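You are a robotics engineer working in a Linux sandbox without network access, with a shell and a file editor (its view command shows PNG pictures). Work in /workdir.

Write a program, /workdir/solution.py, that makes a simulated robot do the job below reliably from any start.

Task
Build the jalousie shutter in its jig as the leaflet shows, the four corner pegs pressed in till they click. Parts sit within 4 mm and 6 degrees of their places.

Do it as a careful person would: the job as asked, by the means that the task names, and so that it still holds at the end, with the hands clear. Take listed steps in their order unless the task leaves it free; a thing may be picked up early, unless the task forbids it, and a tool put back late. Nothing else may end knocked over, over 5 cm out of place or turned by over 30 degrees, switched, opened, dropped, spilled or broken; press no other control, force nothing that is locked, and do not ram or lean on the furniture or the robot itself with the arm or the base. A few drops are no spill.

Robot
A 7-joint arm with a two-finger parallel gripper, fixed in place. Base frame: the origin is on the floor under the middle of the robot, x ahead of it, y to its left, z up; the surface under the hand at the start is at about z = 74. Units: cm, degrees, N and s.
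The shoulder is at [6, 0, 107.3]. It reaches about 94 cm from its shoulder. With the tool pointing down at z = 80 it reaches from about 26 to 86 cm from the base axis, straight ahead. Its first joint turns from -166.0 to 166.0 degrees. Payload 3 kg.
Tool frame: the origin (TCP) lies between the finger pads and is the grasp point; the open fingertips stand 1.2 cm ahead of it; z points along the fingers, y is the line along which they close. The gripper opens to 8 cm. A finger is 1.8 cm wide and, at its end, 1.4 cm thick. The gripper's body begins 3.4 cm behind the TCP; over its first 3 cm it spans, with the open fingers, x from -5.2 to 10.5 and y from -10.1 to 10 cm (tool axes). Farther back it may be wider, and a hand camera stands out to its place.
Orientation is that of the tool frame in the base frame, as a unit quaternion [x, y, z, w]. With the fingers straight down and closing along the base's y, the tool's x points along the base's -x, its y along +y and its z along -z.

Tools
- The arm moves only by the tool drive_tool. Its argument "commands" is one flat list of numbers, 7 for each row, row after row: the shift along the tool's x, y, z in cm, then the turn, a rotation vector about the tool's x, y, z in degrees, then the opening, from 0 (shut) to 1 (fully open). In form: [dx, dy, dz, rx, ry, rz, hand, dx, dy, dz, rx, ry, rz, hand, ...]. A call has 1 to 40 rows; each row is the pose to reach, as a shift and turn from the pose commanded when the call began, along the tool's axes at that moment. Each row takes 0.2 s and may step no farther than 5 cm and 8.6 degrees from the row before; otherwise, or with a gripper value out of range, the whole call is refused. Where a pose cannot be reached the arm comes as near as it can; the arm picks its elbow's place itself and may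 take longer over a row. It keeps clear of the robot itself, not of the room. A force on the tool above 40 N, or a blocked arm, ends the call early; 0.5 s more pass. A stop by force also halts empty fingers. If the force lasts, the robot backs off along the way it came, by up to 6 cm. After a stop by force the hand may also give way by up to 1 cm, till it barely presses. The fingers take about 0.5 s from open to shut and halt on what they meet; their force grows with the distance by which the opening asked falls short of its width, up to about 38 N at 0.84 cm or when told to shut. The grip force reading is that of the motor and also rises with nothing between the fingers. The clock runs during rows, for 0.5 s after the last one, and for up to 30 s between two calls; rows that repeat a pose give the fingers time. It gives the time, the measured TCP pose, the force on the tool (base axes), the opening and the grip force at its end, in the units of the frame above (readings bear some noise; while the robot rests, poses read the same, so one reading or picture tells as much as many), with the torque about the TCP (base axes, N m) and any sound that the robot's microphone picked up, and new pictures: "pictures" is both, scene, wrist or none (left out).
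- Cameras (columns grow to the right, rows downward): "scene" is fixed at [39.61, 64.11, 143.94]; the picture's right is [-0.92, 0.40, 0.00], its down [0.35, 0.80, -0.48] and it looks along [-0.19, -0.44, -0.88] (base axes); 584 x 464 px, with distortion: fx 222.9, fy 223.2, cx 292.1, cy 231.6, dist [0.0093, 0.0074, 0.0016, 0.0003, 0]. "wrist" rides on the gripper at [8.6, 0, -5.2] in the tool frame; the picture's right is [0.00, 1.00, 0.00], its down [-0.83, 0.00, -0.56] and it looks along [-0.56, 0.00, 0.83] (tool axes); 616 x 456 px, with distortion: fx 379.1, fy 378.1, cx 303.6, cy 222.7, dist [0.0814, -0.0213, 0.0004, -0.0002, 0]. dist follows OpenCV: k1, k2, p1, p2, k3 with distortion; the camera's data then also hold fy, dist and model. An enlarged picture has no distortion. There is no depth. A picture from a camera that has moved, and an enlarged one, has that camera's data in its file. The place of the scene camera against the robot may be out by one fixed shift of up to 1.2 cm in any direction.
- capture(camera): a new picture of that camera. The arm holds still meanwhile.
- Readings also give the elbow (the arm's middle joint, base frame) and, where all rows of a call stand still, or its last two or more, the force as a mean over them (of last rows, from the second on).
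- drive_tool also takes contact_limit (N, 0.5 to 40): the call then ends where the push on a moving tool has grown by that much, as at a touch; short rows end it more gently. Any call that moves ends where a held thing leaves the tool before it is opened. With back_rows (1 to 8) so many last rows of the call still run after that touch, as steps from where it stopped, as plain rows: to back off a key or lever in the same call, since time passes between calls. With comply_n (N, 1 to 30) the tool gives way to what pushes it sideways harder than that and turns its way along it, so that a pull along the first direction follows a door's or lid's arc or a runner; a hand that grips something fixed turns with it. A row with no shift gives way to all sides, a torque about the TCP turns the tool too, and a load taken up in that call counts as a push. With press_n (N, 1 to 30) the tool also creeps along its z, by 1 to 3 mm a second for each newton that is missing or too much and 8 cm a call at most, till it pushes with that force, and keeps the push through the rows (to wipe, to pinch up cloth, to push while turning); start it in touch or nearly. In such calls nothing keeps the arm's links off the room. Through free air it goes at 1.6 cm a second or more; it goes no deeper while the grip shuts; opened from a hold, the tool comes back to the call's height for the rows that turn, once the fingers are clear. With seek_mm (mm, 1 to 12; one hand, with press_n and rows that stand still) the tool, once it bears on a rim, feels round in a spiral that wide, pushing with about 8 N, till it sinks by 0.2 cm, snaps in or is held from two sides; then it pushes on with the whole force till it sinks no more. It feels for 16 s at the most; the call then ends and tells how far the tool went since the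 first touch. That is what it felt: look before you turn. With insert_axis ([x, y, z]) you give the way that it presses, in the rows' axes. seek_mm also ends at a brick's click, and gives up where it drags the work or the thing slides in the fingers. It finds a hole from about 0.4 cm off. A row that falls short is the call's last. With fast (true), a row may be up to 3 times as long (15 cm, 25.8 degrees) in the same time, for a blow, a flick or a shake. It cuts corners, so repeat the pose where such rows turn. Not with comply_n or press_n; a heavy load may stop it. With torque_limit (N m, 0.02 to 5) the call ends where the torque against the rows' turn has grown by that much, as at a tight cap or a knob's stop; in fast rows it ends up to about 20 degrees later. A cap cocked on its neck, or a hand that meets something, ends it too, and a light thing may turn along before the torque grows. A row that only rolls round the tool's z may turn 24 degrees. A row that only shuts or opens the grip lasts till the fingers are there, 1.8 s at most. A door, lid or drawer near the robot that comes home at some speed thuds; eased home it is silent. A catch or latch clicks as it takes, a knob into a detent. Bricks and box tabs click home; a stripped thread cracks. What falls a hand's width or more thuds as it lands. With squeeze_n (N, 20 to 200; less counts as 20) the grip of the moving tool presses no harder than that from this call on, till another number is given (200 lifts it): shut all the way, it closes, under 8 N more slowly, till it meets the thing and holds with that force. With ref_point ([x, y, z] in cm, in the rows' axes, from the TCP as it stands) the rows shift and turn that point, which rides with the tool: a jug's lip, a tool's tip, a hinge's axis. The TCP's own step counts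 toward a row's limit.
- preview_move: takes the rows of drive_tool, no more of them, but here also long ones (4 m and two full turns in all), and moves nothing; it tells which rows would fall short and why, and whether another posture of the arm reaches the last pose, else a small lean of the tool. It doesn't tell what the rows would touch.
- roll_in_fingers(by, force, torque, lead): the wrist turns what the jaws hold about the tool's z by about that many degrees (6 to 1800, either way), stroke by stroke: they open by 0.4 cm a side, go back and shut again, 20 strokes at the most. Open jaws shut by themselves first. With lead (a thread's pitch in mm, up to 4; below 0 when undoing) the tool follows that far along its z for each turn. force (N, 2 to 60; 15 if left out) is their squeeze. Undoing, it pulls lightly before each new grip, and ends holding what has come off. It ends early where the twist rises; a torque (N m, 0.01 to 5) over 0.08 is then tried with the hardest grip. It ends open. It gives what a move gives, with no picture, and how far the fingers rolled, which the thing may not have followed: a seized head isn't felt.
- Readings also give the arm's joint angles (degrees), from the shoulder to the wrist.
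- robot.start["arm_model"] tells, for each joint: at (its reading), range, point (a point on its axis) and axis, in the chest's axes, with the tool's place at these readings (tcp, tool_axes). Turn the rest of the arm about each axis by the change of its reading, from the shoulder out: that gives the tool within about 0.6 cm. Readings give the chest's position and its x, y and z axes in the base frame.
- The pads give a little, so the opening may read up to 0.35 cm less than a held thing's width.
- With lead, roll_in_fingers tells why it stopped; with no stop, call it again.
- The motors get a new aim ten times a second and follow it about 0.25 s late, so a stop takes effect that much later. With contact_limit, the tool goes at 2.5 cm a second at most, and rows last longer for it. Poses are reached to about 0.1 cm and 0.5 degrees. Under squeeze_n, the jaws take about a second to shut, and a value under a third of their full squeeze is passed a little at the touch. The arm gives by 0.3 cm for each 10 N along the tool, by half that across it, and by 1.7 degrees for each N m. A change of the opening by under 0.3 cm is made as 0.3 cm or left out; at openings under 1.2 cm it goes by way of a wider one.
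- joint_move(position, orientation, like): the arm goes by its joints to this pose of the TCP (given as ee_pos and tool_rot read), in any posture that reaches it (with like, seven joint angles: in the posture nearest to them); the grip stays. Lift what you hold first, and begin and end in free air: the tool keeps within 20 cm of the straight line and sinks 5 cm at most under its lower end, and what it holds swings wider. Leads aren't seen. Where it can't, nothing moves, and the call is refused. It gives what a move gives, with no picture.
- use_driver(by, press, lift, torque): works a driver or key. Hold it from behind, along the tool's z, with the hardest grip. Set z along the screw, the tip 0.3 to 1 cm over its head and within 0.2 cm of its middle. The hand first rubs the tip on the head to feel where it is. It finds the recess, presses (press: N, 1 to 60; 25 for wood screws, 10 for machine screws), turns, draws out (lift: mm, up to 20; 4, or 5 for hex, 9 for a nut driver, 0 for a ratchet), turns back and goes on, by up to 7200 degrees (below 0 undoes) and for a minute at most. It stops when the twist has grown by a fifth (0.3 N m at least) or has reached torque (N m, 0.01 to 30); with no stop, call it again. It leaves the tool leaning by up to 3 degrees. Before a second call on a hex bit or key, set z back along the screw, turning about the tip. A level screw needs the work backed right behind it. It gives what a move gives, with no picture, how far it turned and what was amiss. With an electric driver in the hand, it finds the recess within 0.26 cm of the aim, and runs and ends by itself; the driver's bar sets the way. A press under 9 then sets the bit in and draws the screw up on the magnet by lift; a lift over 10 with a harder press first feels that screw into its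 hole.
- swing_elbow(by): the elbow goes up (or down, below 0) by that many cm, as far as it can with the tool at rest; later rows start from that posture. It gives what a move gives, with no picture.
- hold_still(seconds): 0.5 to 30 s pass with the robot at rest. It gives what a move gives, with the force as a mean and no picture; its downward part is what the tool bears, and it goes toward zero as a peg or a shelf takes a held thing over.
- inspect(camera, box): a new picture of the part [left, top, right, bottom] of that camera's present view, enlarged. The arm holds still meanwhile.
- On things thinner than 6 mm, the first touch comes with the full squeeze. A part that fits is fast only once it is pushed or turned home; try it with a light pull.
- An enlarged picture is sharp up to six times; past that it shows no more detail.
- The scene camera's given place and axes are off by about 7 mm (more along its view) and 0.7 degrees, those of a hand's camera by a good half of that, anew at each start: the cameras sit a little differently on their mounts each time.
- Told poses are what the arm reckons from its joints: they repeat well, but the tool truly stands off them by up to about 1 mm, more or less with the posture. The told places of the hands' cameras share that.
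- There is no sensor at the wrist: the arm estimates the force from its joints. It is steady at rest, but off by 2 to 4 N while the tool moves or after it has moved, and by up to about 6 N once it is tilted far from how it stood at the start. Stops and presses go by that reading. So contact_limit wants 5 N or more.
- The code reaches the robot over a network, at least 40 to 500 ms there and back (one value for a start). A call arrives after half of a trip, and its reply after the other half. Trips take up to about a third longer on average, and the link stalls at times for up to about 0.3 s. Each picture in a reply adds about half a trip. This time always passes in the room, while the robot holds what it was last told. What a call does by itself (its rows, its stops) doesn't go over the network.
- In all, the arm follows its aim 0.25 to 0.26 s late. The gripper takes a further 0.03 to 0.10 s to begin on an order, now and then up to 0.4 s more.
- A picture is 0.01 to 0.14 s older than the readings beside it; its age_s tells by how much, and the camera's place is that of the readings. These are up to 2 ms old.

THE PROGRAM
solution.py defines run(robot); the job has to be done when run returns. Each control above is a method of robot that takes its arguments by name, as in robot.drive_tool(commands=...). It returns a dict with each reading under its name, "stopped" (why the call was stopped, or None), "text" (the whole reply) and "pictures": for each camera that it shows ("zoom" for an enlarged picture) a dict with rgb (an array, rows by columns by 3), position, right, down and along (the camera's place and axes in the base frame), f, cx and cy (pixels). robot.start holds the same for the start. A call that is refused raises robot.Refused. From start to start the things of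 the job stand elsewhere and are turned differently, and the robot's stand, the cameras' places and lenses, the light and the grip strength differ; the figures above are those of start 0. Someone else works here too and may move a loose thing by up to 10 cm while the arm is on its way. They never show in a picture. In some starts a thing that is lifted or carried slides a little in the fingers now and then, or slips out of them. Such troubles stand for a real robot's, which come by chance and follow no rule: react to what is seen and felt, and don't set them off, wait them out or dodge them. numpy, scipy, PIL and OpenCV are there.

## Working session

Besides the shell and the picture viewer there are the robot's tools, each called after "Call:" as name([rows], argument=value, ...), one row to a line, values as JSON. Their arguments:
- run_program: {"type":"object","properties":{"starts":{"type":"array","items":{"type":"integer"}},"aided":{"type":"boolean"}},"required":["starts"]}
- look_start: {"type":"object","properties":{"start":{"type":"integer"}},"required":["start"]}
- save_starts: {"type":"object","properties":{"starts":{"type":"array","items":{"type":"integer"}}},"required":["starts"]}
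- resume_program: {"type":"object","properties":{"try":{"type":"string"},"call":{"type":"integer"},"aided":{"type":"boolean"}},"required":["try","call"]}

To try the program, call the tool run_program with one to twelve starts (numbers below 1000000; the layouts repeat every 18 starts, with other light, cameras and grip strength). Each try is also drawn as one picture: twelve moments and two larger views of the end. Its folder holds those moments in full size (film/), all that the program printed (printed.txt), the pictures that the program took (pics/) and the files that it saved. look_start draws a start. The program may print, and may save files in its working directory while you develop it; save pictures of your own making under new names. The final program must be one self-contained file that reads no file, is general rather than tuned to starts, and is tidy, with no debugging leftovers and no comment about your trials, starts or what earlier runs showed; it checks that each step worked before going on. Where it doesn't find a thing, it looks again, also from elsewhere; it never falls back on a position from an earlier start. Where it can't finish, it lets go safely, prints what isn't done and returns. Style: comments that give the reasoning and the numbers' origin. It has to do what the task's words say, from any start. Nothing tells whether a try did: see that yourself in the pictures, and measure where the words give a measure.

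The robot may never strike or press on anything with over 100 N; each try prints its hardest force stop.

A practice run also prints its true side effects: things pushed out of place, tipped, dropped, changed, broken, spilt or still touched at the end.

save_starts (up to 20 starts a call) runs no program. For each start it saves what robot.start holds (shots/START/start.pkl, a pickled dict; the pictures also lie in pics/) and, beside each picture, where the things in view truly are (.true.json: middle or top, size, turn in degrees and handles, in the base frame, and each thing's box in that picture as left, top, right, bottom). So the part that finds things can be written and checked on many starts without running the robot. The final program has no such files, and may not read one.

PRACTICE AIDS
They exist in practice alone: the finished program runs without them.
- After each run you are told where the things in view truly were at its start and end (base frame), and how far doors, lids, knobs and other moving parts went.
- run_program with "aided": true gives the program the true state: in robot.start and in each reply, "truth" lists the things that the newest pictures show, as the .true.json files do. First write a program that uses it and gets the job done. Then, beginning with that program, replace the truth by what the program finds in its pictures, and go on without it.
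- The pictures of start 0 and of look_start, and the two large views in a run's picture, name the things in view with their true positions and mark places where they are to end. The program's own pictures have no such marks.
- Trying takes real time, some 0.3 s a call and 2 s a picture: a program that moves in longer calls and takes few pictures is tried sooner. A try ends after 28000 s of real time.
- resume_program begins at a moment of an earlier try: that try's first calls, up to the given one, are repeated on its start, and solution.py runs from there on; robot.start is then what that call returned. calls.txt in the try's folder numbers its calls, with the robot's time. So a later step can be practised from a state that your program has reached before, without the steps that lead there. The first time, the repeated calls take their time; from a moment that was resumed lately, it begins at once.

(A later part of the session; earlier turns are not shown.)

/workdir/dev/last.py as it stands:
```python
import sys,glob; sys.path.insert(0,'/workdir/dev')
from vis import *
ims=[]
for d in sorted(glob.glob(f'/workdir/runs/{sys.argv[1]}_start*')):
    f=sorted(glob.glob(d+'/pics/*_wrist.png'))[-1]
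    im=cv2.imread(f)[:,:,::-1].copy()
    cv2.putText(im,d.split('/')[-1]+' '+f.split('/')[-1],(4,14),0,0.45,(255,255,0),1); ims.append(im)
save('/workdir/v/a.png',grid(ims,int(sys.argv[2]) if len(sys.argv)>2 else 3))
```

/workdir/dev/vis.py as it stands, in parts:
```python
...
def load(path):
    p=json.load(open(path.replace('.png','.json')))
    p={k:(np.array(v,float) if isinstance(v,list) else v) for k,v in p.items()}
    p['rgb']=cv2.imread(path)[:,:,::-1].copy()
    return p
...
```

View /workdir/v/a.png

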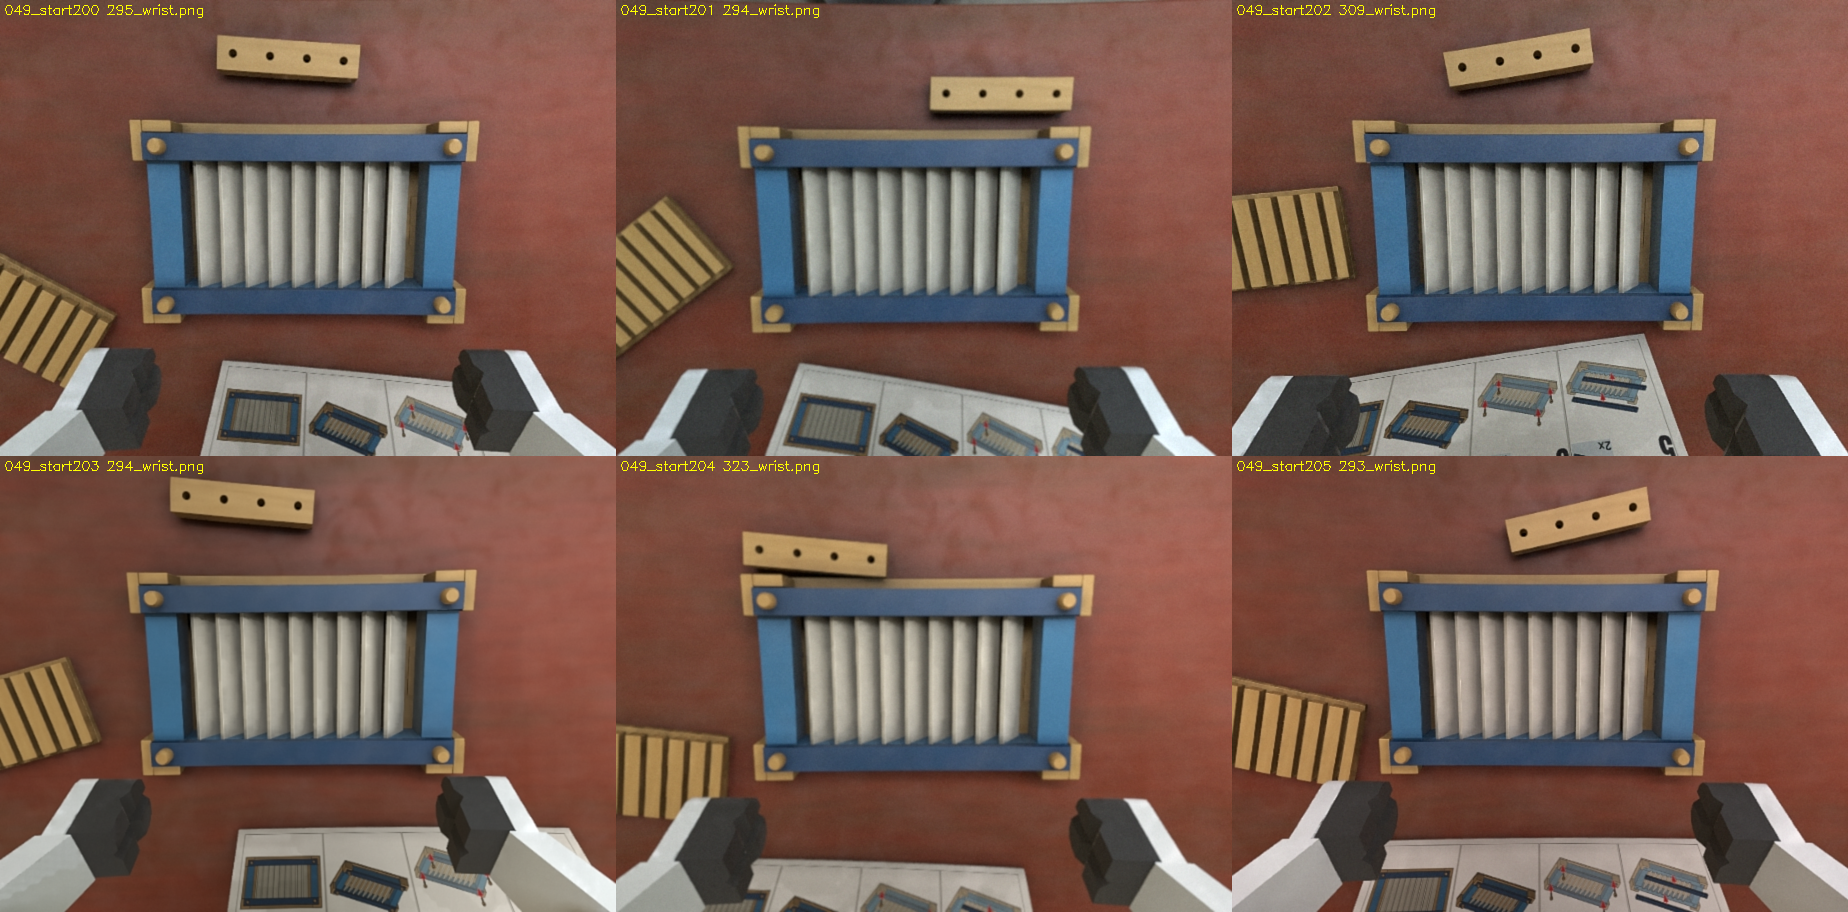

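Call:
run_program(starts=[206,207,208,209,210,211])

```text
start 206: the program ran to its end; ended at 690 s after 250 calls; force stops 0; side effects: none; picture: runs/050_start206/film.png
truly, at the start (base frame, cm): short blue rail middle [49.5, 18.8, 75.9], turned 48.0 degrees; slotted blue stile middle [26.4, 72.2, 75.9], turned 39.0 degrees; dark blue cover strip middle [16.8, 82.2, 74.5], turned 44.0 degrees; short blue rail middle [61.6, 21.7, 75.9], turned 46.0 degrees; slotted blue stile middle [16.4, 74.0, 75.9], turned 44.0 degrees; dark blue cover strip middle [8.3, 82.6, 74.5], turned 46.0 degrees; white slat middle [60.6, 43.7, 76.7], turned -44.0 degrees; white slat middle [62.4, 42.0, 76.7], turned -44.0 degrees; white slat middle [64.1, 40.3, 76.7], turned -44.0 degrees; white slat middle [65.8, 38.6, 76.7], turned -44.0 degrees; white slat middle [67.5, 37.0, 76.7], turned -44.0 degrees; white slat middle [69.2, 35.3, 76.7], turned -44.0 degrees; white slat middle [70.9, 33.6, 76.7], turned -44.0 degrees; white slat middle [72.7, 31.9, 76.7], turned -44.0 degrees; white slat middle [74.4, 30.3, 76.7], turned -44.0 degrees; corner peg middle [17.6, 51.0, 77.3], turned -39.0 degrees
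truly, at the end (base frame, cm): short blue rail middle [30.1, 66.0, 76.8], turned -45.0 degrees; slotted blue stile middle [34.9, 49.1, 76.8], turned -45.0 degrees; dark blue cover strip middle [47.1, 61.3, 79.2], turned 135.0 degrees; short blue rail middle [51.8, 44.3, 76.8], turned -45.0 degrees; slotted blue stile middle [47.1, 61.3, 76.8], turned -45.0 degrees; dark blue cover strip middle [35.0, 49.2, 79.2], turned 135.0 degrees; white slat middle [33.3, 62.8, 76.9], turned -45.0 degrees; white slat middle [35.3, 61.0, 76.9], turned -45.0 degrees; white slat middle [37.2, 59.1, 76.9], turned -45.0 degrees; white slat middle [39.1, 57.1, 76.9], turned -45.0 degrees; white slat middle [41.0, 55.2, 76.9], turned -45.0 degrees; white slat middle [42.9, 53.3, 76.9], turned -45.0 degrees; white slat middle [44.8, 51.4, 76.9], turned -45.0 degrees; white slat middle [46.7, 49.5, 76.9], turned -45.0 degrees; white slat middle [48.6, 47.6, 76.9], turned -45.0 degrees; corner peg middle [45.8, 38.3, 78.1], turned -89.0 degrees
The shutter is built and its four pegs are home.

start 207: the program ran to its end; ended at 689 s after 252 calls; force stops 0; side effects: none; picture: runs/050_start207/film.png
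truly, at the start (base frame, cm): short blue rail middle [43.3, 26.2, 75.9], turned 59.0 degrees; slotted blue stile middle [23.1, 70.9, 75.9], turned 47.0 degrees; dark blue cover strip middle [11.7, 76.9, 74.5], turned 46.0 degrees; short blue rail middle [62.1, 22.3, 75.9], turned 35.0 degrees; slotted blue stile middle [15.5, 72.4, 75.9], turned 48.0 degrees; dark blue cover strip middle [7.1, 81.2, 74.5], turned 39.0 degrees; white slat middle [62.7, 46.5, 76.7], turned -32.0 degrees; white slat middle [64.7, 45.3, 76.7], turned -32.0 degrees; white slat middle [66.8, 44.0, 76.7], turned -32.0 degrees; white slat middle [68.8, 42.7, 76.7], turned -32.0 degrees; white slat middle [70.9, 41.5, 76.7], turned -32.0 degrees; white slat middle [72.9, 40.2, 76.7], turned -32.0 degrees; white slat middle [74.9, 39.0, 76.7], turned -32.0 degrees; white slat middle [77.0, 37.7, 76.7], turned -32.0 degrees; white slat middle [79.0, 36.4, 76.7], turned -32.0 degrees; corner peg middle [24.4, 44.4, 77.3], turned -20.0 degrees
truly, at the end (base frame, cm): short blue rail middle [30.2, 66.0, 76.8], turned -45.0 degrees; slotted blue stile middle [34.9, 49.1, 76.8], turned -45.0 degrees; dark blue cover strip middle [47.1, 61.3, 79.2], turned 135.0 degrees; short blue rail middle [51.9, 44.4, 76.8], turned -45.0 degrees; slotted blue stile middle [47.1, 61.3, 76.8], turned -45.0 degrees; dark blue cover strip middle [34.9, 49.1, 79.2], turned 135.0 degrees; white slat middle [33.4, 62.8, 76.9], turned -45.0 degrees; white slat middle [35.3, 61.0, 76.9], turned -45.0 degrees; white slat middle [37.2, 59.0, 76.9], turned -45.0 degrees; white slat middle [39.1, 57.1, 76.9], turned -45.0 degrees; white slat middle [41.0, 55.2, 76.9], turned -45.0 degrees; white slat middle [42.9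, 53.3, 76.9], turned -45.0 degrees; white slat middle [44.8, 51.4, 76.9], turned -45.0 degrees; white slat middle [46.7, 49.5, 76.9], turned -45.0 degrees; white slat middle [48.7, 47.6, 76.9], turned -45.0 degrees; corner peg middle [45.8, 38.3, 78.1], turned -53.0 degrees
The shutter is built and its four pegs are home.

start 208: the program ran to its end; ended at 718 s after 256 calls; force stops 0; side effects: none; picture: runs/050_start208/film.png
truly, at the start (base frame, cm): short blue rail middle [45.7, 25.9, 75.9], turned 41.0 degrees; slotted blue stile middle [24.9, 69.6, 75.9], turned 48.0 degrees; dark blue cover strip middle [14.9, 79.3, 74.5], turned 42.0 degrees; short blue rail middle [56.6, 24.7, 75.9], turned 43.0 degrees; slotted blue stile middle [18.3, 72.0, 75.9], turned 42.0 degrees; dark blue cover strip middle [4.3, 83.9, 74.5], turned 54.0 degrees; white slat middle [61.6, 36.2, 76.7], turned -30.0 degrees; white slat middle [63.7, 35.0, 76.7], turned -30.0 degrees; white slat middle [65.7, 33.8, 76.7], turned -30.0 degrees; white slat middle [67.8, 32.7, 76.7], turned -30.0 degrees; white slat middle [69.9, 31.5, 76.7], turned -30.0 degrees; white slat middle [72.0, 30.3, 76.7], turned -30.0 degrees; white slat middle [74.1, 29.1, 76.7], turned -30.0 degrees; white slat middle [76.1, 27.9, 76.7], turned -30.0 degrees; white slat middle [78.2, 26.7, 76.7], turned -30.0 degrees; corner peg middle [25.0, 45.7, 77.3], turned -44.0 degrees
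truly, at the end (base frame, cm): short blue rail middle [30.2, 66.0, 76.8], turned -45.0 degrees; slotted blue stile middle [35.0, 49.0, 76.8], turned -45.0 degrees; dark blue cover strip middle [47.1, 61.3, 79.2], turned 135.0 degrees; short blue rail middle [51.8, 44.4, 76.8], turned -45.0 degrees; slotted blue stile middle [47.1, 61.3, 76.8], turned -45.0 degrees; dark blue cover strip middle [35.0, 49.0, 79.2], turned 135.0 degrees; white slat middle [33.4, 62.8, 76.9], turned -45.0 degrees; white slat middle [35.3, 60.9, 76.9], turned -45.0 degrees; white slat middle [37.2, 59.0, 76.9], turned -45.0 degrees; white slat middle [39.1, 57.1, 76.9], turned -45.0 degrees; white slat middle [41.0, 55.2, 76.9], turned -45.0 degrees; white slat middle [42.9, 53.3, 76.9], turned -45.0 degrees; white slat middle [44.9, 51.4, 76.9], turned -45.0 degrees; white slat middle [46.8, 49.5, 76.9], turned -45.0 degrees; white slat middle [48.7, 47.6, 76.9], turned -45.0 degrees; corner peg middle [45.8, 38.3, 78.1], turned -89.0 degrees
Looking again, as a stile slipped out of the fingers.
The shutter is built and its four pegs are home.

start 209: the program ran to its end; ended at 731 s after 264 calls; force stops 0; side effects: none; picture: runs/050_start209/film.png
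truly, at the start (base frame, cm): short blue rail middle [51.9, 16.2, 75.9], turned 41.0 degrees; slotted blue stile middle [20.7, 68.0, 75.9], turned 50.0 degrees; dark blue cover strip middle [11.5, 77.2, 74.5], turned 45.0 degrees; short blue rail middle [57.5, 19.3, 75.9], turned 42.0 degrees; slotted blue stile middle [18.8, 76.2, 75.9], turned 47.0 degrees; dark blue cover strip middle [5.1, 82.2, 74.5], turned 41.0 degrees; white slat middle [65.8, 41.7, 76.7], turned -68.0 degrees; white slat middle [66.7, 39.5, 76.7], turned -68.0 degrees; white slat middle [67.6, 37.3, 76.7], turned -68.0 degrees; white slat middle [68.5, 35.1, 76.7], turned -68.0 degrees; white slat middle [69.4, 32.9, 76.7], turned -68.0 degrees; white slat middle [70.3, 30.6, 76.7], turned -68.0 degrees; white slat middle [71.2, 28.4, 76.7], turned -68.0 degrees; white slat middle [72.1, 26.2, 76.7], turned -68.0 degrees; white slat middle [73.1, 24.0, 76.7], turned -68.0 degrees; corner peg middle [16.1, 51.0, 77.3], turned -28.0 degrees
truly, at the end (base frame, cm): short blue rail middle [51.9, 44.4, 76.8], turned -45.0 degrees; slotted blue stile middle [35.0, 49.1, 76.8], turned -45.0 degrees; dark blue cover strip middle [47.2, 61.2, 79.2], turned 135.0 degrees; short blue rail middle [30.2, 66.0, 76.8], turned -45.0 degrees; slotted blue stile middle [47.1, 61.3, 76.8], turned -45.0 degrees; dark blue cover strip middle [35.0, 49.1, 79.2], turned 135.0 degrees; white slat middle [33.4, 62.8, 76.9], turned -45.0 degrees; white slat middle [35.4, 61.0, 76.9], turned -45.0 degrees; white slat middle [37.3, 59.0, 76.9], turned -45.0 degrees; white slat middle [39.2, 57.1, 76.9], turned -45.0 degrees; white slat middle [41.0, 55.2, 76.9], turned -45.0 degrees; white slat middle [43.0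, 53.3, 76.9], turned -45.0 degrees; white slat middle [44.8, 51.3, 76.9], turned -45.0 degrees; white slat middle [46.8, 49.5, 76.9], turned -45.0 degrees; white slat middle [48.8, 47.6, 76.9], turned -45.0 degrees; corner peg middle [45.8, 38.3, 78.1], turned -43.0 degrees
Looking again, as a cover strip slipped out of the fingers.
The shutter is built and its four pegs are home.

start 210: the program ran to its end; ended at 683 s after 253 calls; force stops 0; side effects: none; picture: runs/050_start210/film.png
truly, at the start (base frame, cm): short blue rail middle [50.7, 21.7, 75.9], turned 52.0 degrees; slotted blue stile middle [20.8, 66.7, 75.9], turned 49.0 degrees; dark blue cover strip middle [11.9, 78.5, 74.5], turned 45.0 degrees; short blue rail middle [57.1, 23.9, 75.9], turned 45.0 degrees; slotted blue stile middle [16.4, 72.3, 75.9], turned 40.0 degrees; dark blue cover strip middle [5.8, 82.2, 74.5], turned 40.0 degrees; white slat middle [65.2, 41.7, 76.7], turned -67.0 degrees; white slat middle [66.1, 39.4, 76.7], turned -67.0 degrees; white slat middle [67.1, 37.2, 76.7], turned -67.0 degrees; white slat middle [68.0, 35.0, 76.7], turned -67.0 degrees; white slat middle [68.9, 32.8, 76.7], turned -67.0 degrees; white slat middle [69.8, 30.6, 76.7], turned -67.0 degrees; white slat middle [70.8, 28.4, 76.7], turned -67.0 degrees; white slat middle [71.7, 26.2, 76.7], turned -67.0 degrees; white slat middle [72.6, 23.9, 76.7], turned -67.0 degrees; corner peg middle [23.5, 42.9, 77.3], turned -48.0 degrees
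truly, at the end (base frame, cm): short blue rail middle [30.2, 65.9, 76.8], turned 135.0 degrees; slotted blue stile middle [35.0, 49.0, 76.8], turned -45.0 degrees; dark blue cover strip middle [47.1, 61.2, 79.2], turned 135.0 degrees; short blue rail middle [51.9, 44.3, 76.8], turned -45.0 degrees; dark blue cover strip middle [35.0, 49.1, 79.2], turned 135.0 degrees; white slat middle [33.4, 62.8, 76.9], turned -45.0 degrees; white slat middle [35.3, 60.9, 76.9], turned -45.0 degrees; white slat middle [37.2, 59.0, 76.9], turned -45.0 degrees; white slat middle [39.1, 57.1, 76.9], turned -45.0 degrees; white slat middle [41.0, 55.2, 76.9], turned -45.0 degrees; white slat middle [42.9, 53.3, 76.9], turned -45.0 degrees; white slat middle [44.8, 51.3, 76.9], turned -45.0 degrees; white slat middle [46.8, 49.5, 76.9], turned -45.0 degrees; white slat middle [48.7, 47.6, 76.9], turned -45.0 degrees; corner peg middle [36.3, 72.0, 78.1], turned -44.0 degrees; corner peg middle [58.0, 50.4, 78.1], turned -45.0 degrees
The shutter is built and its four pegs are home.

start 211: the program ran to its end; ended at 703 s after 252 calls; force stops 0; side effects: none; picture: runs/050_start211/film.png
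truly, at the start (base frame, cm): short blue rail middle [44.0, 23.0, 75.9], turned 46.0 degrees; slotted blue stile middle [23.9, 67.9, 75.9], turned 51.0 degrees; dark blue cover strip middle [14.9, 78.5, 74.5], turned 46.0 degrees; short blue rail middle [61.0, 21.0, 75.9], turned 40.0 degrees; slotted blue stile middle [16.9, 73.4, 75.9], turned 44.0 degrees; dark blue cover strip middle [6.2, 82.2, 74.5], turned 54.0 degrees; white slat middle [65.5, 46.1, 76.7], turned -45.0 degrees; white slat middle [67.2, 44.4, 76.7], turned -45.0 degrees; white slat middle [68.9, 42.7, 76.7], turned -45.0 degrees; white slat middle [70.6, 41.0, 76.7], turned -45.0 degrees; white slat middle [72.2, 39.3, 76.7], turned -45.0 degrees; white slat middle [73.9, 37.6, 76.7], turned -45.0 degrees; white slat middle [75.6, 35.9, 76.7], turned -45.0 degrees; white slat middle [77.3, 34.2, 76.7], turned -45.0 degrees; white slat middle [79.0, 32.5, 76.7], turned -45.0 degrees; corner peg middle [21.7, 48.9, 77.3], turned -53.0 degrees
truly, at the end (base frame, cm): short blue rail middle [51.9, 44.4, 76.8], turned -45.0 degrees; slotted blue stile middle [34.9, 49.1, 76.8], turned -45.0 degrees; dark blue cover strip middle [47.1, 61.3, 79.2], turned 135.0 degrees; short blue rail middle [30.2, 66.1, 76.8], turned -45.0 degrees; slotted blue stile middle [47.1, 61.3, 76.8], turned -45.0 degrees; dark blue cover strip middle [34.9, 49.1, 79.2], turned 135.0 degrees; white slat middle [33.4, 62.9, 76.9], turned -45.0 degrees; white slat middle [35.3, 60.9, 76.9], turned -45.0 degrees; white slat middle [37.1, 59.0, 76.9], turned -45.0 degrees; white slat middle [39.1, 57.1, 76.9], turned -45.0 degrees; white slat middle [41.0, 55.2, 76.9], turned -45.0 degrees; white slat middle [42.9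, 53.3, 76.9], turned -45.0 degrees; white slat middle [44.9, 51.4, 76.9], turned -45.0 degrees; white slat middle [46.8, 49.5, 76.9], turned -45.0 degrees; white slat middle [48.6, 47.5, 76.9], turned -45.0 degrees; corner peg middle [45.8, 38.3, 78.1], turned -91.0 degrees
The shutter is built and its four pegs are home.
```

```bash
cd /workdir && python3 dev/last.py 050; for d in runs/04[3-9]_* runs/050_*; do python3 - "$d" <<'E'
import sys,glob,json,re
d=sys.argv[1]
L=open(d+'/calls.txt').read().splitlines()
fs=sorted(glob.glob(d+'/pics/*_wrist.json'))
j=json.load(open(fs[-1])) if fs else {}
print(d, len(L), j.get('position'))
E
done; ls shots | head -50
```

```text
runs/043_start12 201 [37.23, 51.28, 109.6]
runs/043_start13 194 [37.12, 51.39, 109.82]
runs/043_start14 192 [37.35, 51.39, 109.51]
runs/043_start15 223 [37.2, 51.28, 109.63]
runs/043_start16 192 [37.24, 51.4, 109.62]
runs/043_start17 197 [37.11, 51.23, 109.69]
runs/044_start15 313 [37.15, 51.2, 109.69]
runs/044_start17 269 [37.19, 51.13, 109.8]
runs/044_start18 252 [37.19, 51.48, 109.65]
runs/044_start20 295 [37.15, 51.36, 109.64]
runs/044_start22 266 [62.5, 10.01, 109.83]
runs/044_start30 250 [37.17, 51.11, 109.74]
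runs/045_start102 250 [37.18, 51.39, 109.78]
runs/045_start103 279 [37.07, 51.47, 109.61]
runs/045_start104 471 [37.31, 51.2, 109.77]
runs/045_start106 250 [37.21, 51.48, 109.75]
runs/045_start109 276 [37.18, 51.35, 109.75]
runs/045_start114 250 [37.17, 51.32, 109.8]
runs/046_start109 249 [37.07, 51.5, 109.65]
runs/047_start104 249 [37.37, 51.22, 109.82]
runs/048_start129 263 [37.27, 51.51, 109.73]
runs/048_start131 256 [37.15, 51.28, 109.66]
runs/048_start133 251 [37.32, 51.4, 109.74]
runs/048_start134 251 [37.1, 51.45, 109.82]
runs/048_start135 251 [37.13, 51.32, 109.84]
runs/048_start136 259 [37.05, 51.33, 109.8]
runs/048_start137 259 [37.48, 51.36, 109.86]
runs/049_start200 252 [36.03, 50.03, 120.7]
runs/049_start201 252 [35.68, 50.21, 120.51]
runs/049_start202 264 [60.73, 10.24, 120.64]
runs/049_start203 251 [35.92, 50.23, 120.54]
runs/049_start204 278 [36.0, 49.96, 120.47]
runs/049_start205 250 [35.85, 50.09, 120.52]
runs/050_start206 250 [35.78, 50.03, 120.51]
runs/050_start207 252 [35.94, 50.08, 120.3]
runs/050_start208 256 [35.93, 50.06, 120.72]
runs/050_start209 263 [35.89, 50.29, 120.41]
runs/050_start210 253 [35.94, 50.18, 120.68]
runs/050_start211 252 [35.91, 50.14, 120.69]
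0
1
10
11
12
13
14
15
16
17
2
3
4
5
6
7
8
9
```

View /workdir/v/a.png

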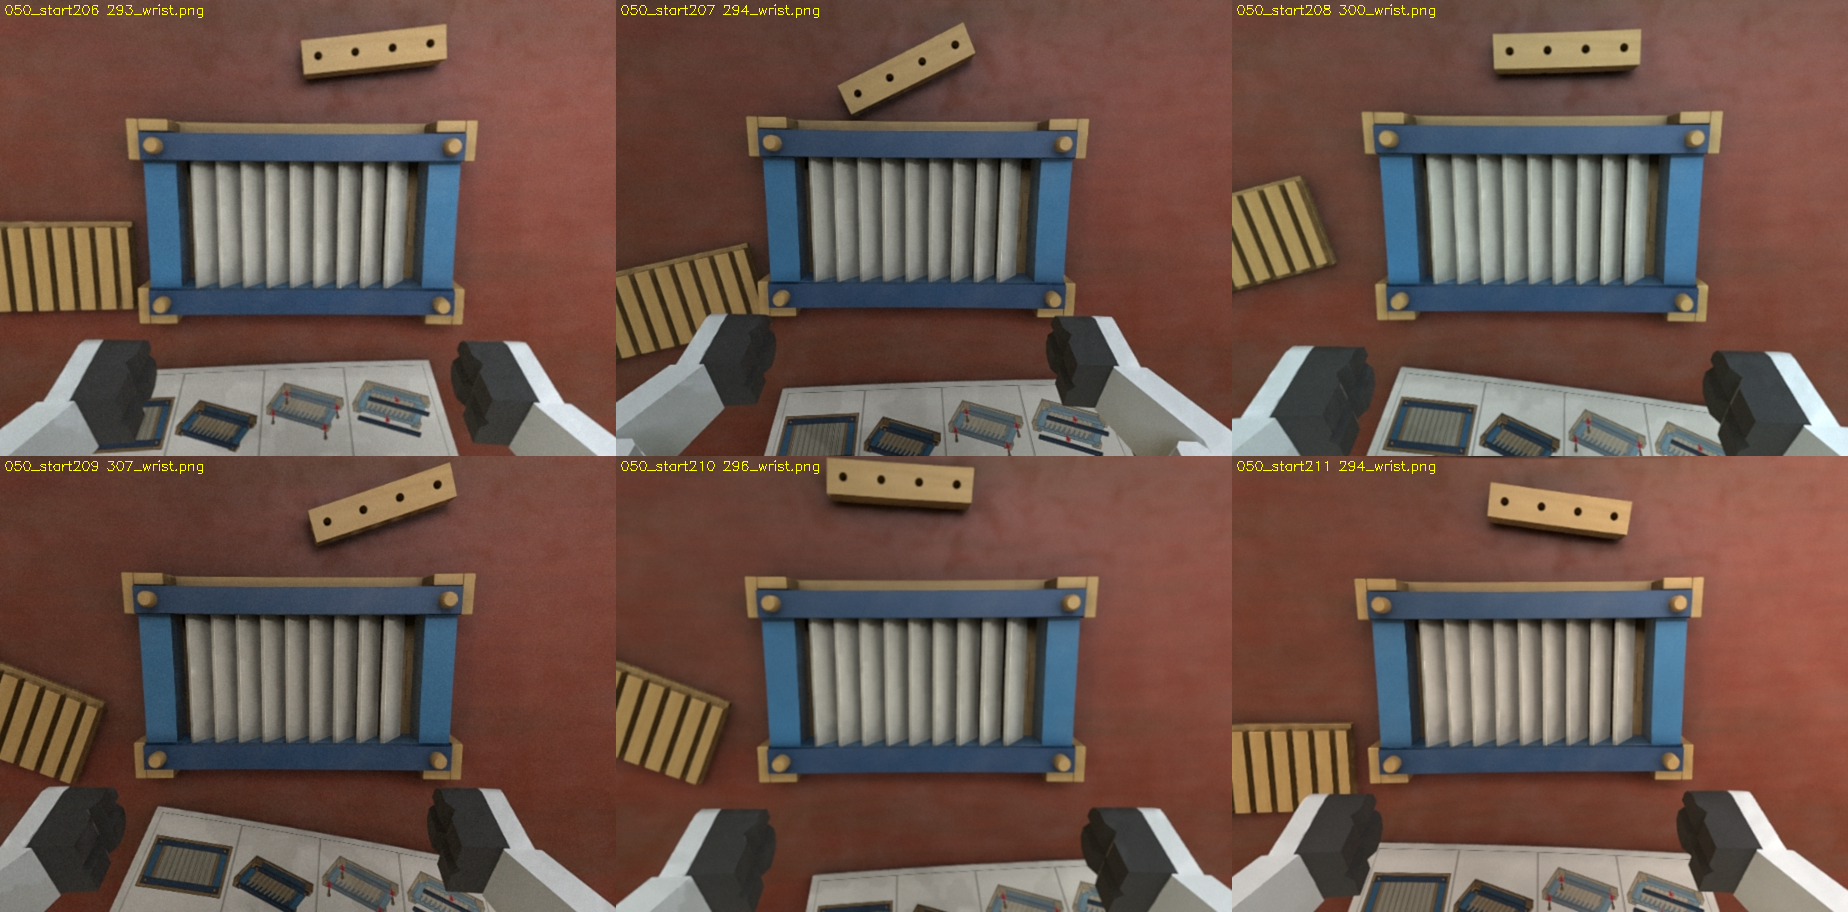

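Call:
run_program(starts=[212,213,214,215,216,217])

```text
start 212: the program ran to its end; ended at 822 s after 251 calls; force stops 0; side effects: none; picture: runs/051_start212/film.png
truly, at the start (base frame, cm): short blue rail middle [44.2, 25.4, 75.9], turned 53.0 degrees; slotted blue stile middle [22.0, 68.7, 75.9], turned 46.0 degrees; dark blue cover strip middle [15.5, 80.0, 74.5], turned 40.0 degrees; short blue rail middle [59.1, 30.3, 75.9], turned 69.0 degrees; slotted blue stile middle [17.3, 72.1, 75.9], turned 44.0 degrees; dark blue cover strip middle [6.8, 80.7, 74.5], turned 43.0 degrees; white slat middle [67.4, 45.1, 76.7], turned -45.0 degrees; white slat middle [69.1, 43.4, 76.7], turned -45.0 degrees; white slat middle [70.8, 41.7, 76.7], turned -45.0 degrees; white slat middle [72.4, 40.0, 76.7], turned -45.0 degrees; white slat middle [74.1, 38.2, 76.7], turned -45.0 degrees; white slat middle [75.8, 36.5, 76.7], turned -45.0 degrees; white slat middle [77.5, 34.8, 76.7], turned -45.0 degrees; white slat middle [79.2, 33.1, 76.7], turned -45.0 degrees; white slat middle [80.9, 31.4, 76.7], turned -45.0 degrees; corner peg middle [22.7, 44.9, 77.3], turned -20.0 degrees
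truly, at the end (base frame, cm): short blue rail middle [30.2, 66.0, 76.8], turned -45.0 degrees; slotted blue stile middle [35.0, 49.1, 76.8], turned -45.0 degrees; dark blue cover strip middle [47.1, 61.3, 79.2], turned 135.0 degrees; short blue rail middle [51.9, 44.4, 76.8], turned 135.0 degrees; slotted blue stile middle [47.1, 61.3, 76.8], turned -45.0 degrees; dark blue cover strip middle [35.0, 49.1, 79.2], turned 135.0 degrees; white slat middle [33.4, 62.9, 76.9], turned -45.0 degrees; white slat middle [35.3, 61.0, 76.9], turned -45.0 degrees; white slat middle [37.2, 59.0, 76.9], turned -45.0 degrees; white slat middle [39.1, 57.1, 76.9], turned -45.0 degrees; white slat middle [41.0, 55.2, 76.9], turned -45.0 degrees; white slat middle [42.9, 53.3, 76.9], turned -45.0 degrees; white slat middle [44.8, 51.4, 76.9], turned -45.0 degrees; white slat middle [46.8, 49.5, 76.9], turned -45.0 degrees; white slat middle [48.7, 47.6, 76.9], turned -45.0 degrees; corner peg middle [45.8, 38.3, 78.1], turned -46.0 degrees
The shutter is built and its four pegs are home.

start 213: the program ran to its end; ended at 710 s after 252 calls; force stops 0; side effects: none; picture: runs/051_start213/film.png
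truly, at the start (base frame, cm): short blue rail middle [44.5, 26.2, 75.9], turned 51.0 degrees; slotted blue stile middle [22.7, 67.8, 75.9], turned 44.0 degrees; dark blue cover strip middle [15.7, 80.5, 74.5], turned 43.0 degrees; short blue rail middle [58.4, 25.9, 75.9], turned 43.0 degrees; slotted blue stile middle [17.0, 71.3, 75.9], turned 48.0 degrees; dark blue cover strip middle [6.2, 83.2, 74.5], turned 36.0 degrees; white slat middle [61.7, 39.4, 76.7], turned -11.0 degrees; white slat middle [64.1, 38.9, 76.7], turned -11.0 degrees; white slat middle [66.4, 38.5, 76.7], turned -11.0 degrees; white slat middle [68.8, 38.0, 76.7], turned -11.0 degrees; white slat middle [71.1, 37.5, 76.7], turned -11.0 degrees; white slat middle [73.5, 37.0, 76.7], turned -11.0 degrees; white slat middle [75.8, 36.5, 76.7], turned -11.0 degrees; white slat middle [78.2, 36.1, 76.7], turned -11.0 degrees; white slat middle [80.5, 35.6, 76.7], turned -11.0 degrees; corner peg middle [22.2, 54.3, 77.3], turned -56.0 degrees
truly, at the end (base frame, cm): short blue rail middle [30.1, 66.0, 76.8], turned -45.0 degrees; slotted blue stile middle [34.9, 49.1, 76.8], turned -45.0 degrees; dark blue cover strip middle [47.0, 61.3, 79.2], turned 135.0 degrees; short blue rail middle [51.8, 44.4, 76.8], turned -45.0 degrees; slotted blue stile middle [47.0, 61.3, 76.8], turned -45.0 degrees; dark blue cover strip middle [34.9, 49.1, 79.2], turned 135.0 degrees; white slat middle [33.4, 62.9, 76.9], turned -45.0 degrees; white slat middle [35.3, 61.0, 76.9], turned -45.0 degrees; white slat middle [37.2, 59.1, 76.9], turned -45.0 degrees; white slat middle [39.1, 57.2, 76.9], turned -45.0 degrees; white slat middle [41.0, 55.3, 76.9], turned -45.0 degrees; white slat middle [42.9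, 53.4, 76.9], turned -45.0 degrees; white slat middle [44.8, 51.4, 76.9], turned -45.0 degrees; white slat middle [46.8, 49.6, 76.9], turned -45.0 degrees; white slat middle [48.7, 47.7, 76.9], turned -45.0 degrees; corner peg middle [45.8, 38.3, 78.1], turned -89.0 degrees
The shutter is built and its four pegs are home.

start 214: the program ran to its end; ended at 783 s after 254 calls; force stops 0; side effects: none; picture: runs/051_start214/film.png
truly, at the start (base frame, cm): short blue rail middle [45.1, 24.0, 75.9], turned 47.0 degrees; slotted blue stile middle [25.9, 70.1, 75.9], turned 39.0 degrees; dark blue cover strip middle [15.1, 79.6, 74.5], turned 45.0 degrees; short blue rail middle [55.8, 23.6, 75.9], turned 47.0 degrees; slotted blue stile middle [18.6, 75.3, 75.9], turned 49.0 degrees; dark blue cover strip middle [5.8, 83.5, 74.5], turned 44.0 degrees; white slat middle [70.0, 43.7, 76.7], turned -84.0 degrees; white slat middle [70.2, 41.3, 76.7], turned -84.0 degrees; white slat middle [70.4, 38.9, 76.7], turned -84.0 degrees; white slat middle [70.7, 36.5, 76.7], turned -84.0 degrees; white slat middle [70.9, 34.1, 76.7], turned -84.0 degrees; white slat middle [71.1, 31.8, 76.7], turned -84.0 degrees; white slat middle [71.4, 29.4, 76.7], turned -84.0 degrees; white slat middle [71.6, 27.0, 76.7], turned -84.0 degrees; white slat middle [71.8, 24.6, 76.7], turned -84.0 degrees; corner peg middle [28.2, 47.2, 77.3], turned -51.0 degrees
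truly, at the end (base frame, cm): short blue rail middle [30.1, 66.0, 76.8], turned -45.0 degrees; slotted blue stile middle [34.9, 49.1, 76.8], turned -45.0 degrees; dark blue cover strip middle [47.1, 61.3, 79.2], turned 135.0 degrees; short blue rail middle [51.8, 44.4, 76.8], turned -45.0 degrees; slotted blue stile middle [47.1, 61.3, 76.8], turned -45.0 degrees; dark blue cover strip middle [34.9, 49.2, 79.2], turned 135.0 degrees; white slat middle [33.4, 62.9, 76.9], turned -45.0 degrees; white slat middle [35.3, 61.0, 76.9], turned -45.0 degrees; white slat middle [37.1, 59.0, 76.9], turned -45.0 degrees; white slat middle [39.1, 57.2, 76.9], turned -45.0 degrees; white slat middle [40.9, 55.2, 76.9], turned -45.0 degrees; white slat middle [42.9, 53.4, 76.9], turned -45.0 degrees; white slat middle [44.7, 51.3, 76.9], turned -45.0 degrees; white slat middle [46.7, 49.5, 76.9], turned -45.0 degrees; white slat middle [48.6, 47.6, 76.9], turned -45.0 degrees; corner peg middle [36.2, 72.1, 78.1], turned -44.0 degrees
Looking again, as the stile is no longer where it was.
The shutter is built and its four pegs are home.

start 215: the program ran to its end; ended at 701 s after 252 calls; force stops 0; side effects: none; picture: runs/051_start215/film.png
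truly, at the start (base frame, cm): short blue rail middle [50.5, 17.8, 75.9], turned 49.0 degrees; slotted blue stile middle [23.6, 67.3, 75.9], turned 41.0 degrees; dark blue cover strip middle [12.1, 78.0, 74.5], turned 47.0 degrees; short blue rail middle [58.3, 23.1, 75.9], turned 57.0 degrees; slotted blue stile middle [16.9, 71.9, 75.9], turned 50.0 degrees; dark blue cover strip middle [9.8, 83.7, 74.5], turned 47.0 degrees; white slat middle [65.2, 39.2, 76.7], turned -18.0 degrees; white slat middle [67.5, 38.4, 76.7], turned -18.0 degrees; white slat middle [69.8, 37.7, 76.7], turned -18.0 degrees; white slat middle [72.1, 37.0, 76.7], turned -18.0 degrees; white slat middle [74.4, 36.3, 76.7], turned -18.0 degrees; white slat middle [76.6, 35.5, 76.7], turned -18.0 degrees; white slat middle [78.9, 34.8, 76.7], turned -18.0 degrees; white slat middle [81.2, 34.1, 76.7], turned -18.0 degrees; white slat middle [83.5, 33.4, 76.7], turned -18.0 degrees; corner peg middle [25.1, 46.4, 77.3], turned -58.0 degrees
truly, at the end (base frame, cm): short blue rail middle [51.9, 44.4, 76.8], turned -45.0 degrees; slotted blue stile middle [35.0, 49.1, 76.8], turned -45.0 degrees; dark blue cover strip middle [47.1, 61.3, 79.2], turned 135.0 degrees; short blue rail middle [30.2, 66.0, 76.8], turned 135.0 degrees; slotted blue stile middle [47.1, 61.3, 76.8], turned -45.0 degrees; dark blue cover strip middle [35.0, 49.1, 79.2], turned 135.0 degrees; white slat middle [33.4, 62.8, 76.9], turned -45.0 degrees; white slat middle [35.2, 60.9, 76.9], turned -45.0 degrees; white slat middle [37.2, 59.0, 76.9], turned -45.0 degrees; white slat middle [39.2, 57.1, 76.9], turned -45.0 degrees; white slat middle [41.0, 55.2, 76.9], turned -45.0 degrees; white slat middle [42.9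, 53.3, 76.9], turned -45.0 degrees; white slat middle [44.9, 51.4, 76.9], turned -45.0 degrees; white slat middle [46.8, 49.5, 76.9], turned -45.0 degrees; white slat middle [48.6, 47.5, 76.9], turned -45.0 degrees; corner peg middle [36.2, 72.0, 78.1], turned -44.0 degrees
The shutter is built and its four pegs are home.

start 216: the program ran to its end; ended at 742 s after 252 calls; force stops 0; side effects: none; picture: runs/051_start216/film.png
truly, at the start (base frame, cm): short blue rail middle [48.1, 24.7, 75.9], turned 48.0 degrees; slotted blue stile middle [22.6, 67.0, 75.9], turned 39.0 degrees; dark blue cover strip middle [11.3, 76.0, 74.5], turned 46.0 degrees; short blue rail middle [59.2, 26.0, 75.9], turned 34.0 degrees; slotted blue stile middle [17.3, 73.8, 75.9], turned 44.0 degrees; dark blue cover strip middle [7.2, 83.8, 74.5], turned 47.0 degrees; white slat middle [65.4, 46.8, 76.7], turned -41.0 degrees; white slat middle [67.3, 45.2, 76.7], turned -41.0 degrees; white slat middle [69.1, 43.7, 76.7], turned -41.0 degrees; white slat middle [70.9, 42.1, 76.7], turned -41.0 degrees; white slat middle [72.7, 40.5, 76.7], turned -41.0 degrees; white slat middle [74.5, 39.0, 76.7], turned -41.0 degrees; white slat middle [76.3, 37.4, 76.7], turned -41.0 degrees; white slat middle [78.1, 35.8, 76.7], turned -41.0 degrees; white slat middle [80.0, 34.2, 76.7], turned -41.0 degrees; corner peg middle [17.5, 49.0, 77.3], turned -45.0 degrees
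truly, at the end (base frame, cm): short blue rail middle [30.2, 66.0, 76.8], turned -45.0 degrees; slotted blue stile middle [35.0, 49.1, 76.8], turned -45.0 degrees; dark blue cover strip middle [47.1, 61.3, 79.2], turned 135.0 degrees; short blue rail middle [51.9, 44.4, 76.8], turned -45.0 degrees; slotted blue stile middle [47.1, 61.3, 76.8], turned -45.0 degrees; dark blue cover strip middle [35.0, 49.1, 79.2], turned 135.0 degrees; white slat middle [33.3, 62.8, 76.9], turned -45.0 degrees; white slat middle [35.3, 61.0, 76.9], turned -45.0 degrees; white slat middle [37.2, 59.1, 76.9], turned -45.0 degrees; white slat middle [39.1, 57.1, 76.9], turned -45.0 degrees; white slat middle [41.1, 55.3, 76.9], turned -45.0 degrees; white slat middle [42.9, 53.3, 76.9], turned -45.0 degrees; white slat middle [44.9, 51.4, 76.9], turned -45.0 degrees; white slat middle [46.8, 49.5, 76.9], turned -45.0 degrees; white slat middle [48.7, 47.6, 76.9], turned -45.0 degrees; corner peg middle [45.8, 38.3, 78.1], turned -90.0 degrees
The shutter is built and its four pegs are home.

start 217: the program ran to its end; ended at 691 s after 250 calls; force stops 0; side effects: none; picture: runs/051_start217/film.png
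truly, at the start (base frame, cm): short blue rail middle [49.0, 21.2, 75.9], turned 35.0 degrees; slotted blue stile middle [22.7, 68.3, 75.9], turned 51.0 degrees; dark blue cover strip middle [16.5, 80.7, 74.5], turned 45.0 degrees; short blue rail middle [58.6, 27.2, 75.9], turned 40.0 degrees; slotted blue stile middle [16.7, 72.4, 75.9], turned 46.0 degrees; dark blue cover strip middle [5.9, 83.8, 74.5], turned 52.0 degrees; white slat middle [65.2, 38.8, 76.7], turned -45.0 degrees; white slat middle [66.9, 37.1, 76.7], turned -45.0 degrees; white slat middle [68.6, 35.4, 76.7], turned -45.0 degrees; white slat middle [70.3, 33.7, 76.7], turned -45.0 degrees; white slat middle [72.0, 32.0, 76.7], turned -45.0 degrees; white slat middle [73.7, 30.3, 76.7], turned -45.0 degrees; white slat middle [75.4, 28.6, 76.7], turned -45.0 degrees; white slat middle [77.1, 26.9, 76.7], turned -45.0 degrees; white slat middle [78.8, 25.2, 76.7], turned -45.0 degrees; corner peg middle [22.8, 53.6, 77.3], turned -52.0 degrees
truly, at the end (base frame, cm): short blue rail middle [51.9, 44.3, 76.8], turned -45.0 degrees; slotted blue stile middle [34.9, 49.1, 76.8], turned -45.0 degrees; dark blue cover strip middle [47.1, 61.2, 79.2], turned 135.0 degrees; short blue rail middle [30.2, 66.0, 76.8], turned -45.0 degrees; slotted blue stile middle [47.1, 61.3, 76.8], turned -45.0 degrees; dark blue cover strip middle [35.0, 49.1, 79.2], turned 135.0 degrees; white slat middle [33.3, 62.8, 76.9], turned -45.0 degrees; white slat middle [35.3, 60.9, 76.9], turned -45.0 degrees; white slat middle [37.2, 59.0, 76.9], turned -45.0 degrees; white slat middle [39.1, 57.1, 76.9], turned -45.0 degrees; white slat middle [41.0, 55.2, 76.9], turned -45.0 degrees; white slat middle [42.9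, 53.3, 76.9], turned -45.0 degrees; white slat middle [44.8, 51.4, 76.9], turned -45.0 degrees; white slat middle [46.7, 49.5, 76.9], turned -45.0 degrees; white slat middle [48.6, 47.5, 76.9], turned -45.0 degrees; corner peg middle [45.8, 38.3, 78.1], turned -91.0 degrees
The shutter is built and its four pegs are home.
```

View /workdir/runs/050_start210/film.png

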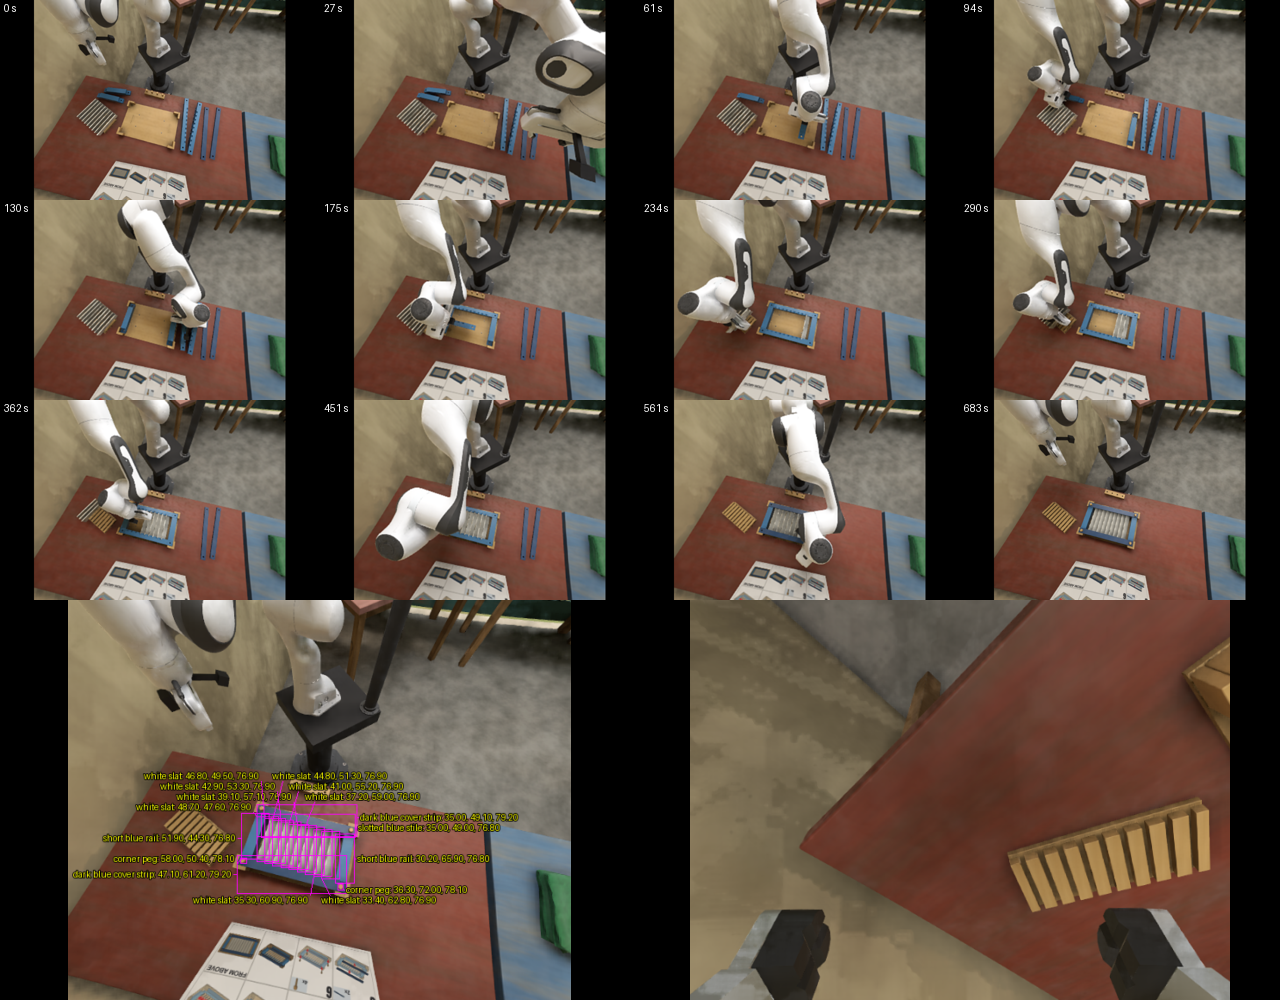

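```bash
cd /workdir && python3 dev/last.py 051; grep -n -i "snap\|click" solution.py; tail -5 runs/051_start217/calls.txt | cut -c1-300; grep -c -i "snap\|click" runs/0{49,50,51}_*/calls.txt; cmp solution.py runs/051_start217/solution.py && echo same; python3 dev/lint.py
```

```text
1757:        """Presses the peg that stands in this hole with the shut fingertips till it clicks."""
1763:            clicked = 'snap' in arm.reply['text']
1766:                if out > -0.1 and not clicked:
1768:                    clicked = 'snap' in arm.reply['text']
1772:            if clicked or (quality(view, PEG, pose, bench.fixed) > SURE and offset(home, pose)[2] < 0.15):
1775:        raise Mishap('the peg does not click home')
246 681.6 s drive_tool
247 683.0 s drive_tool
248 684.4 s drive_tool
249 687.7 s drive_tool
250 690.5 s drive_tool
runs/049_start200/calls.txt:0
runs/049_start201/calls.txt:0
runs/049_start202/calls.txt:0
runs/049_start203/calls.txt:0
runs/049_start204/calls.txt:0
runs/049_start205/calls.txt:0
runs/050_start206/calls.txt:0
runs/050_start207/calls.txt:0
runs/050_start208/calls.txt:0
runs/050_start209/calls.txt:0
runs/050_start210/calls.txt:0
runs/050_start211/calls.txt:0
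runs/051_start212/calls.txt:0
runs/051_start213/calls.txt:0
runs/051_start214/calls.txt:0
runs/051_start215/calls.txt:0
runs/051_start216/calls.txt:0
runs/051_start217/calls.txt:0
same
unused def run
undefined set()
long 0 of 1866
```

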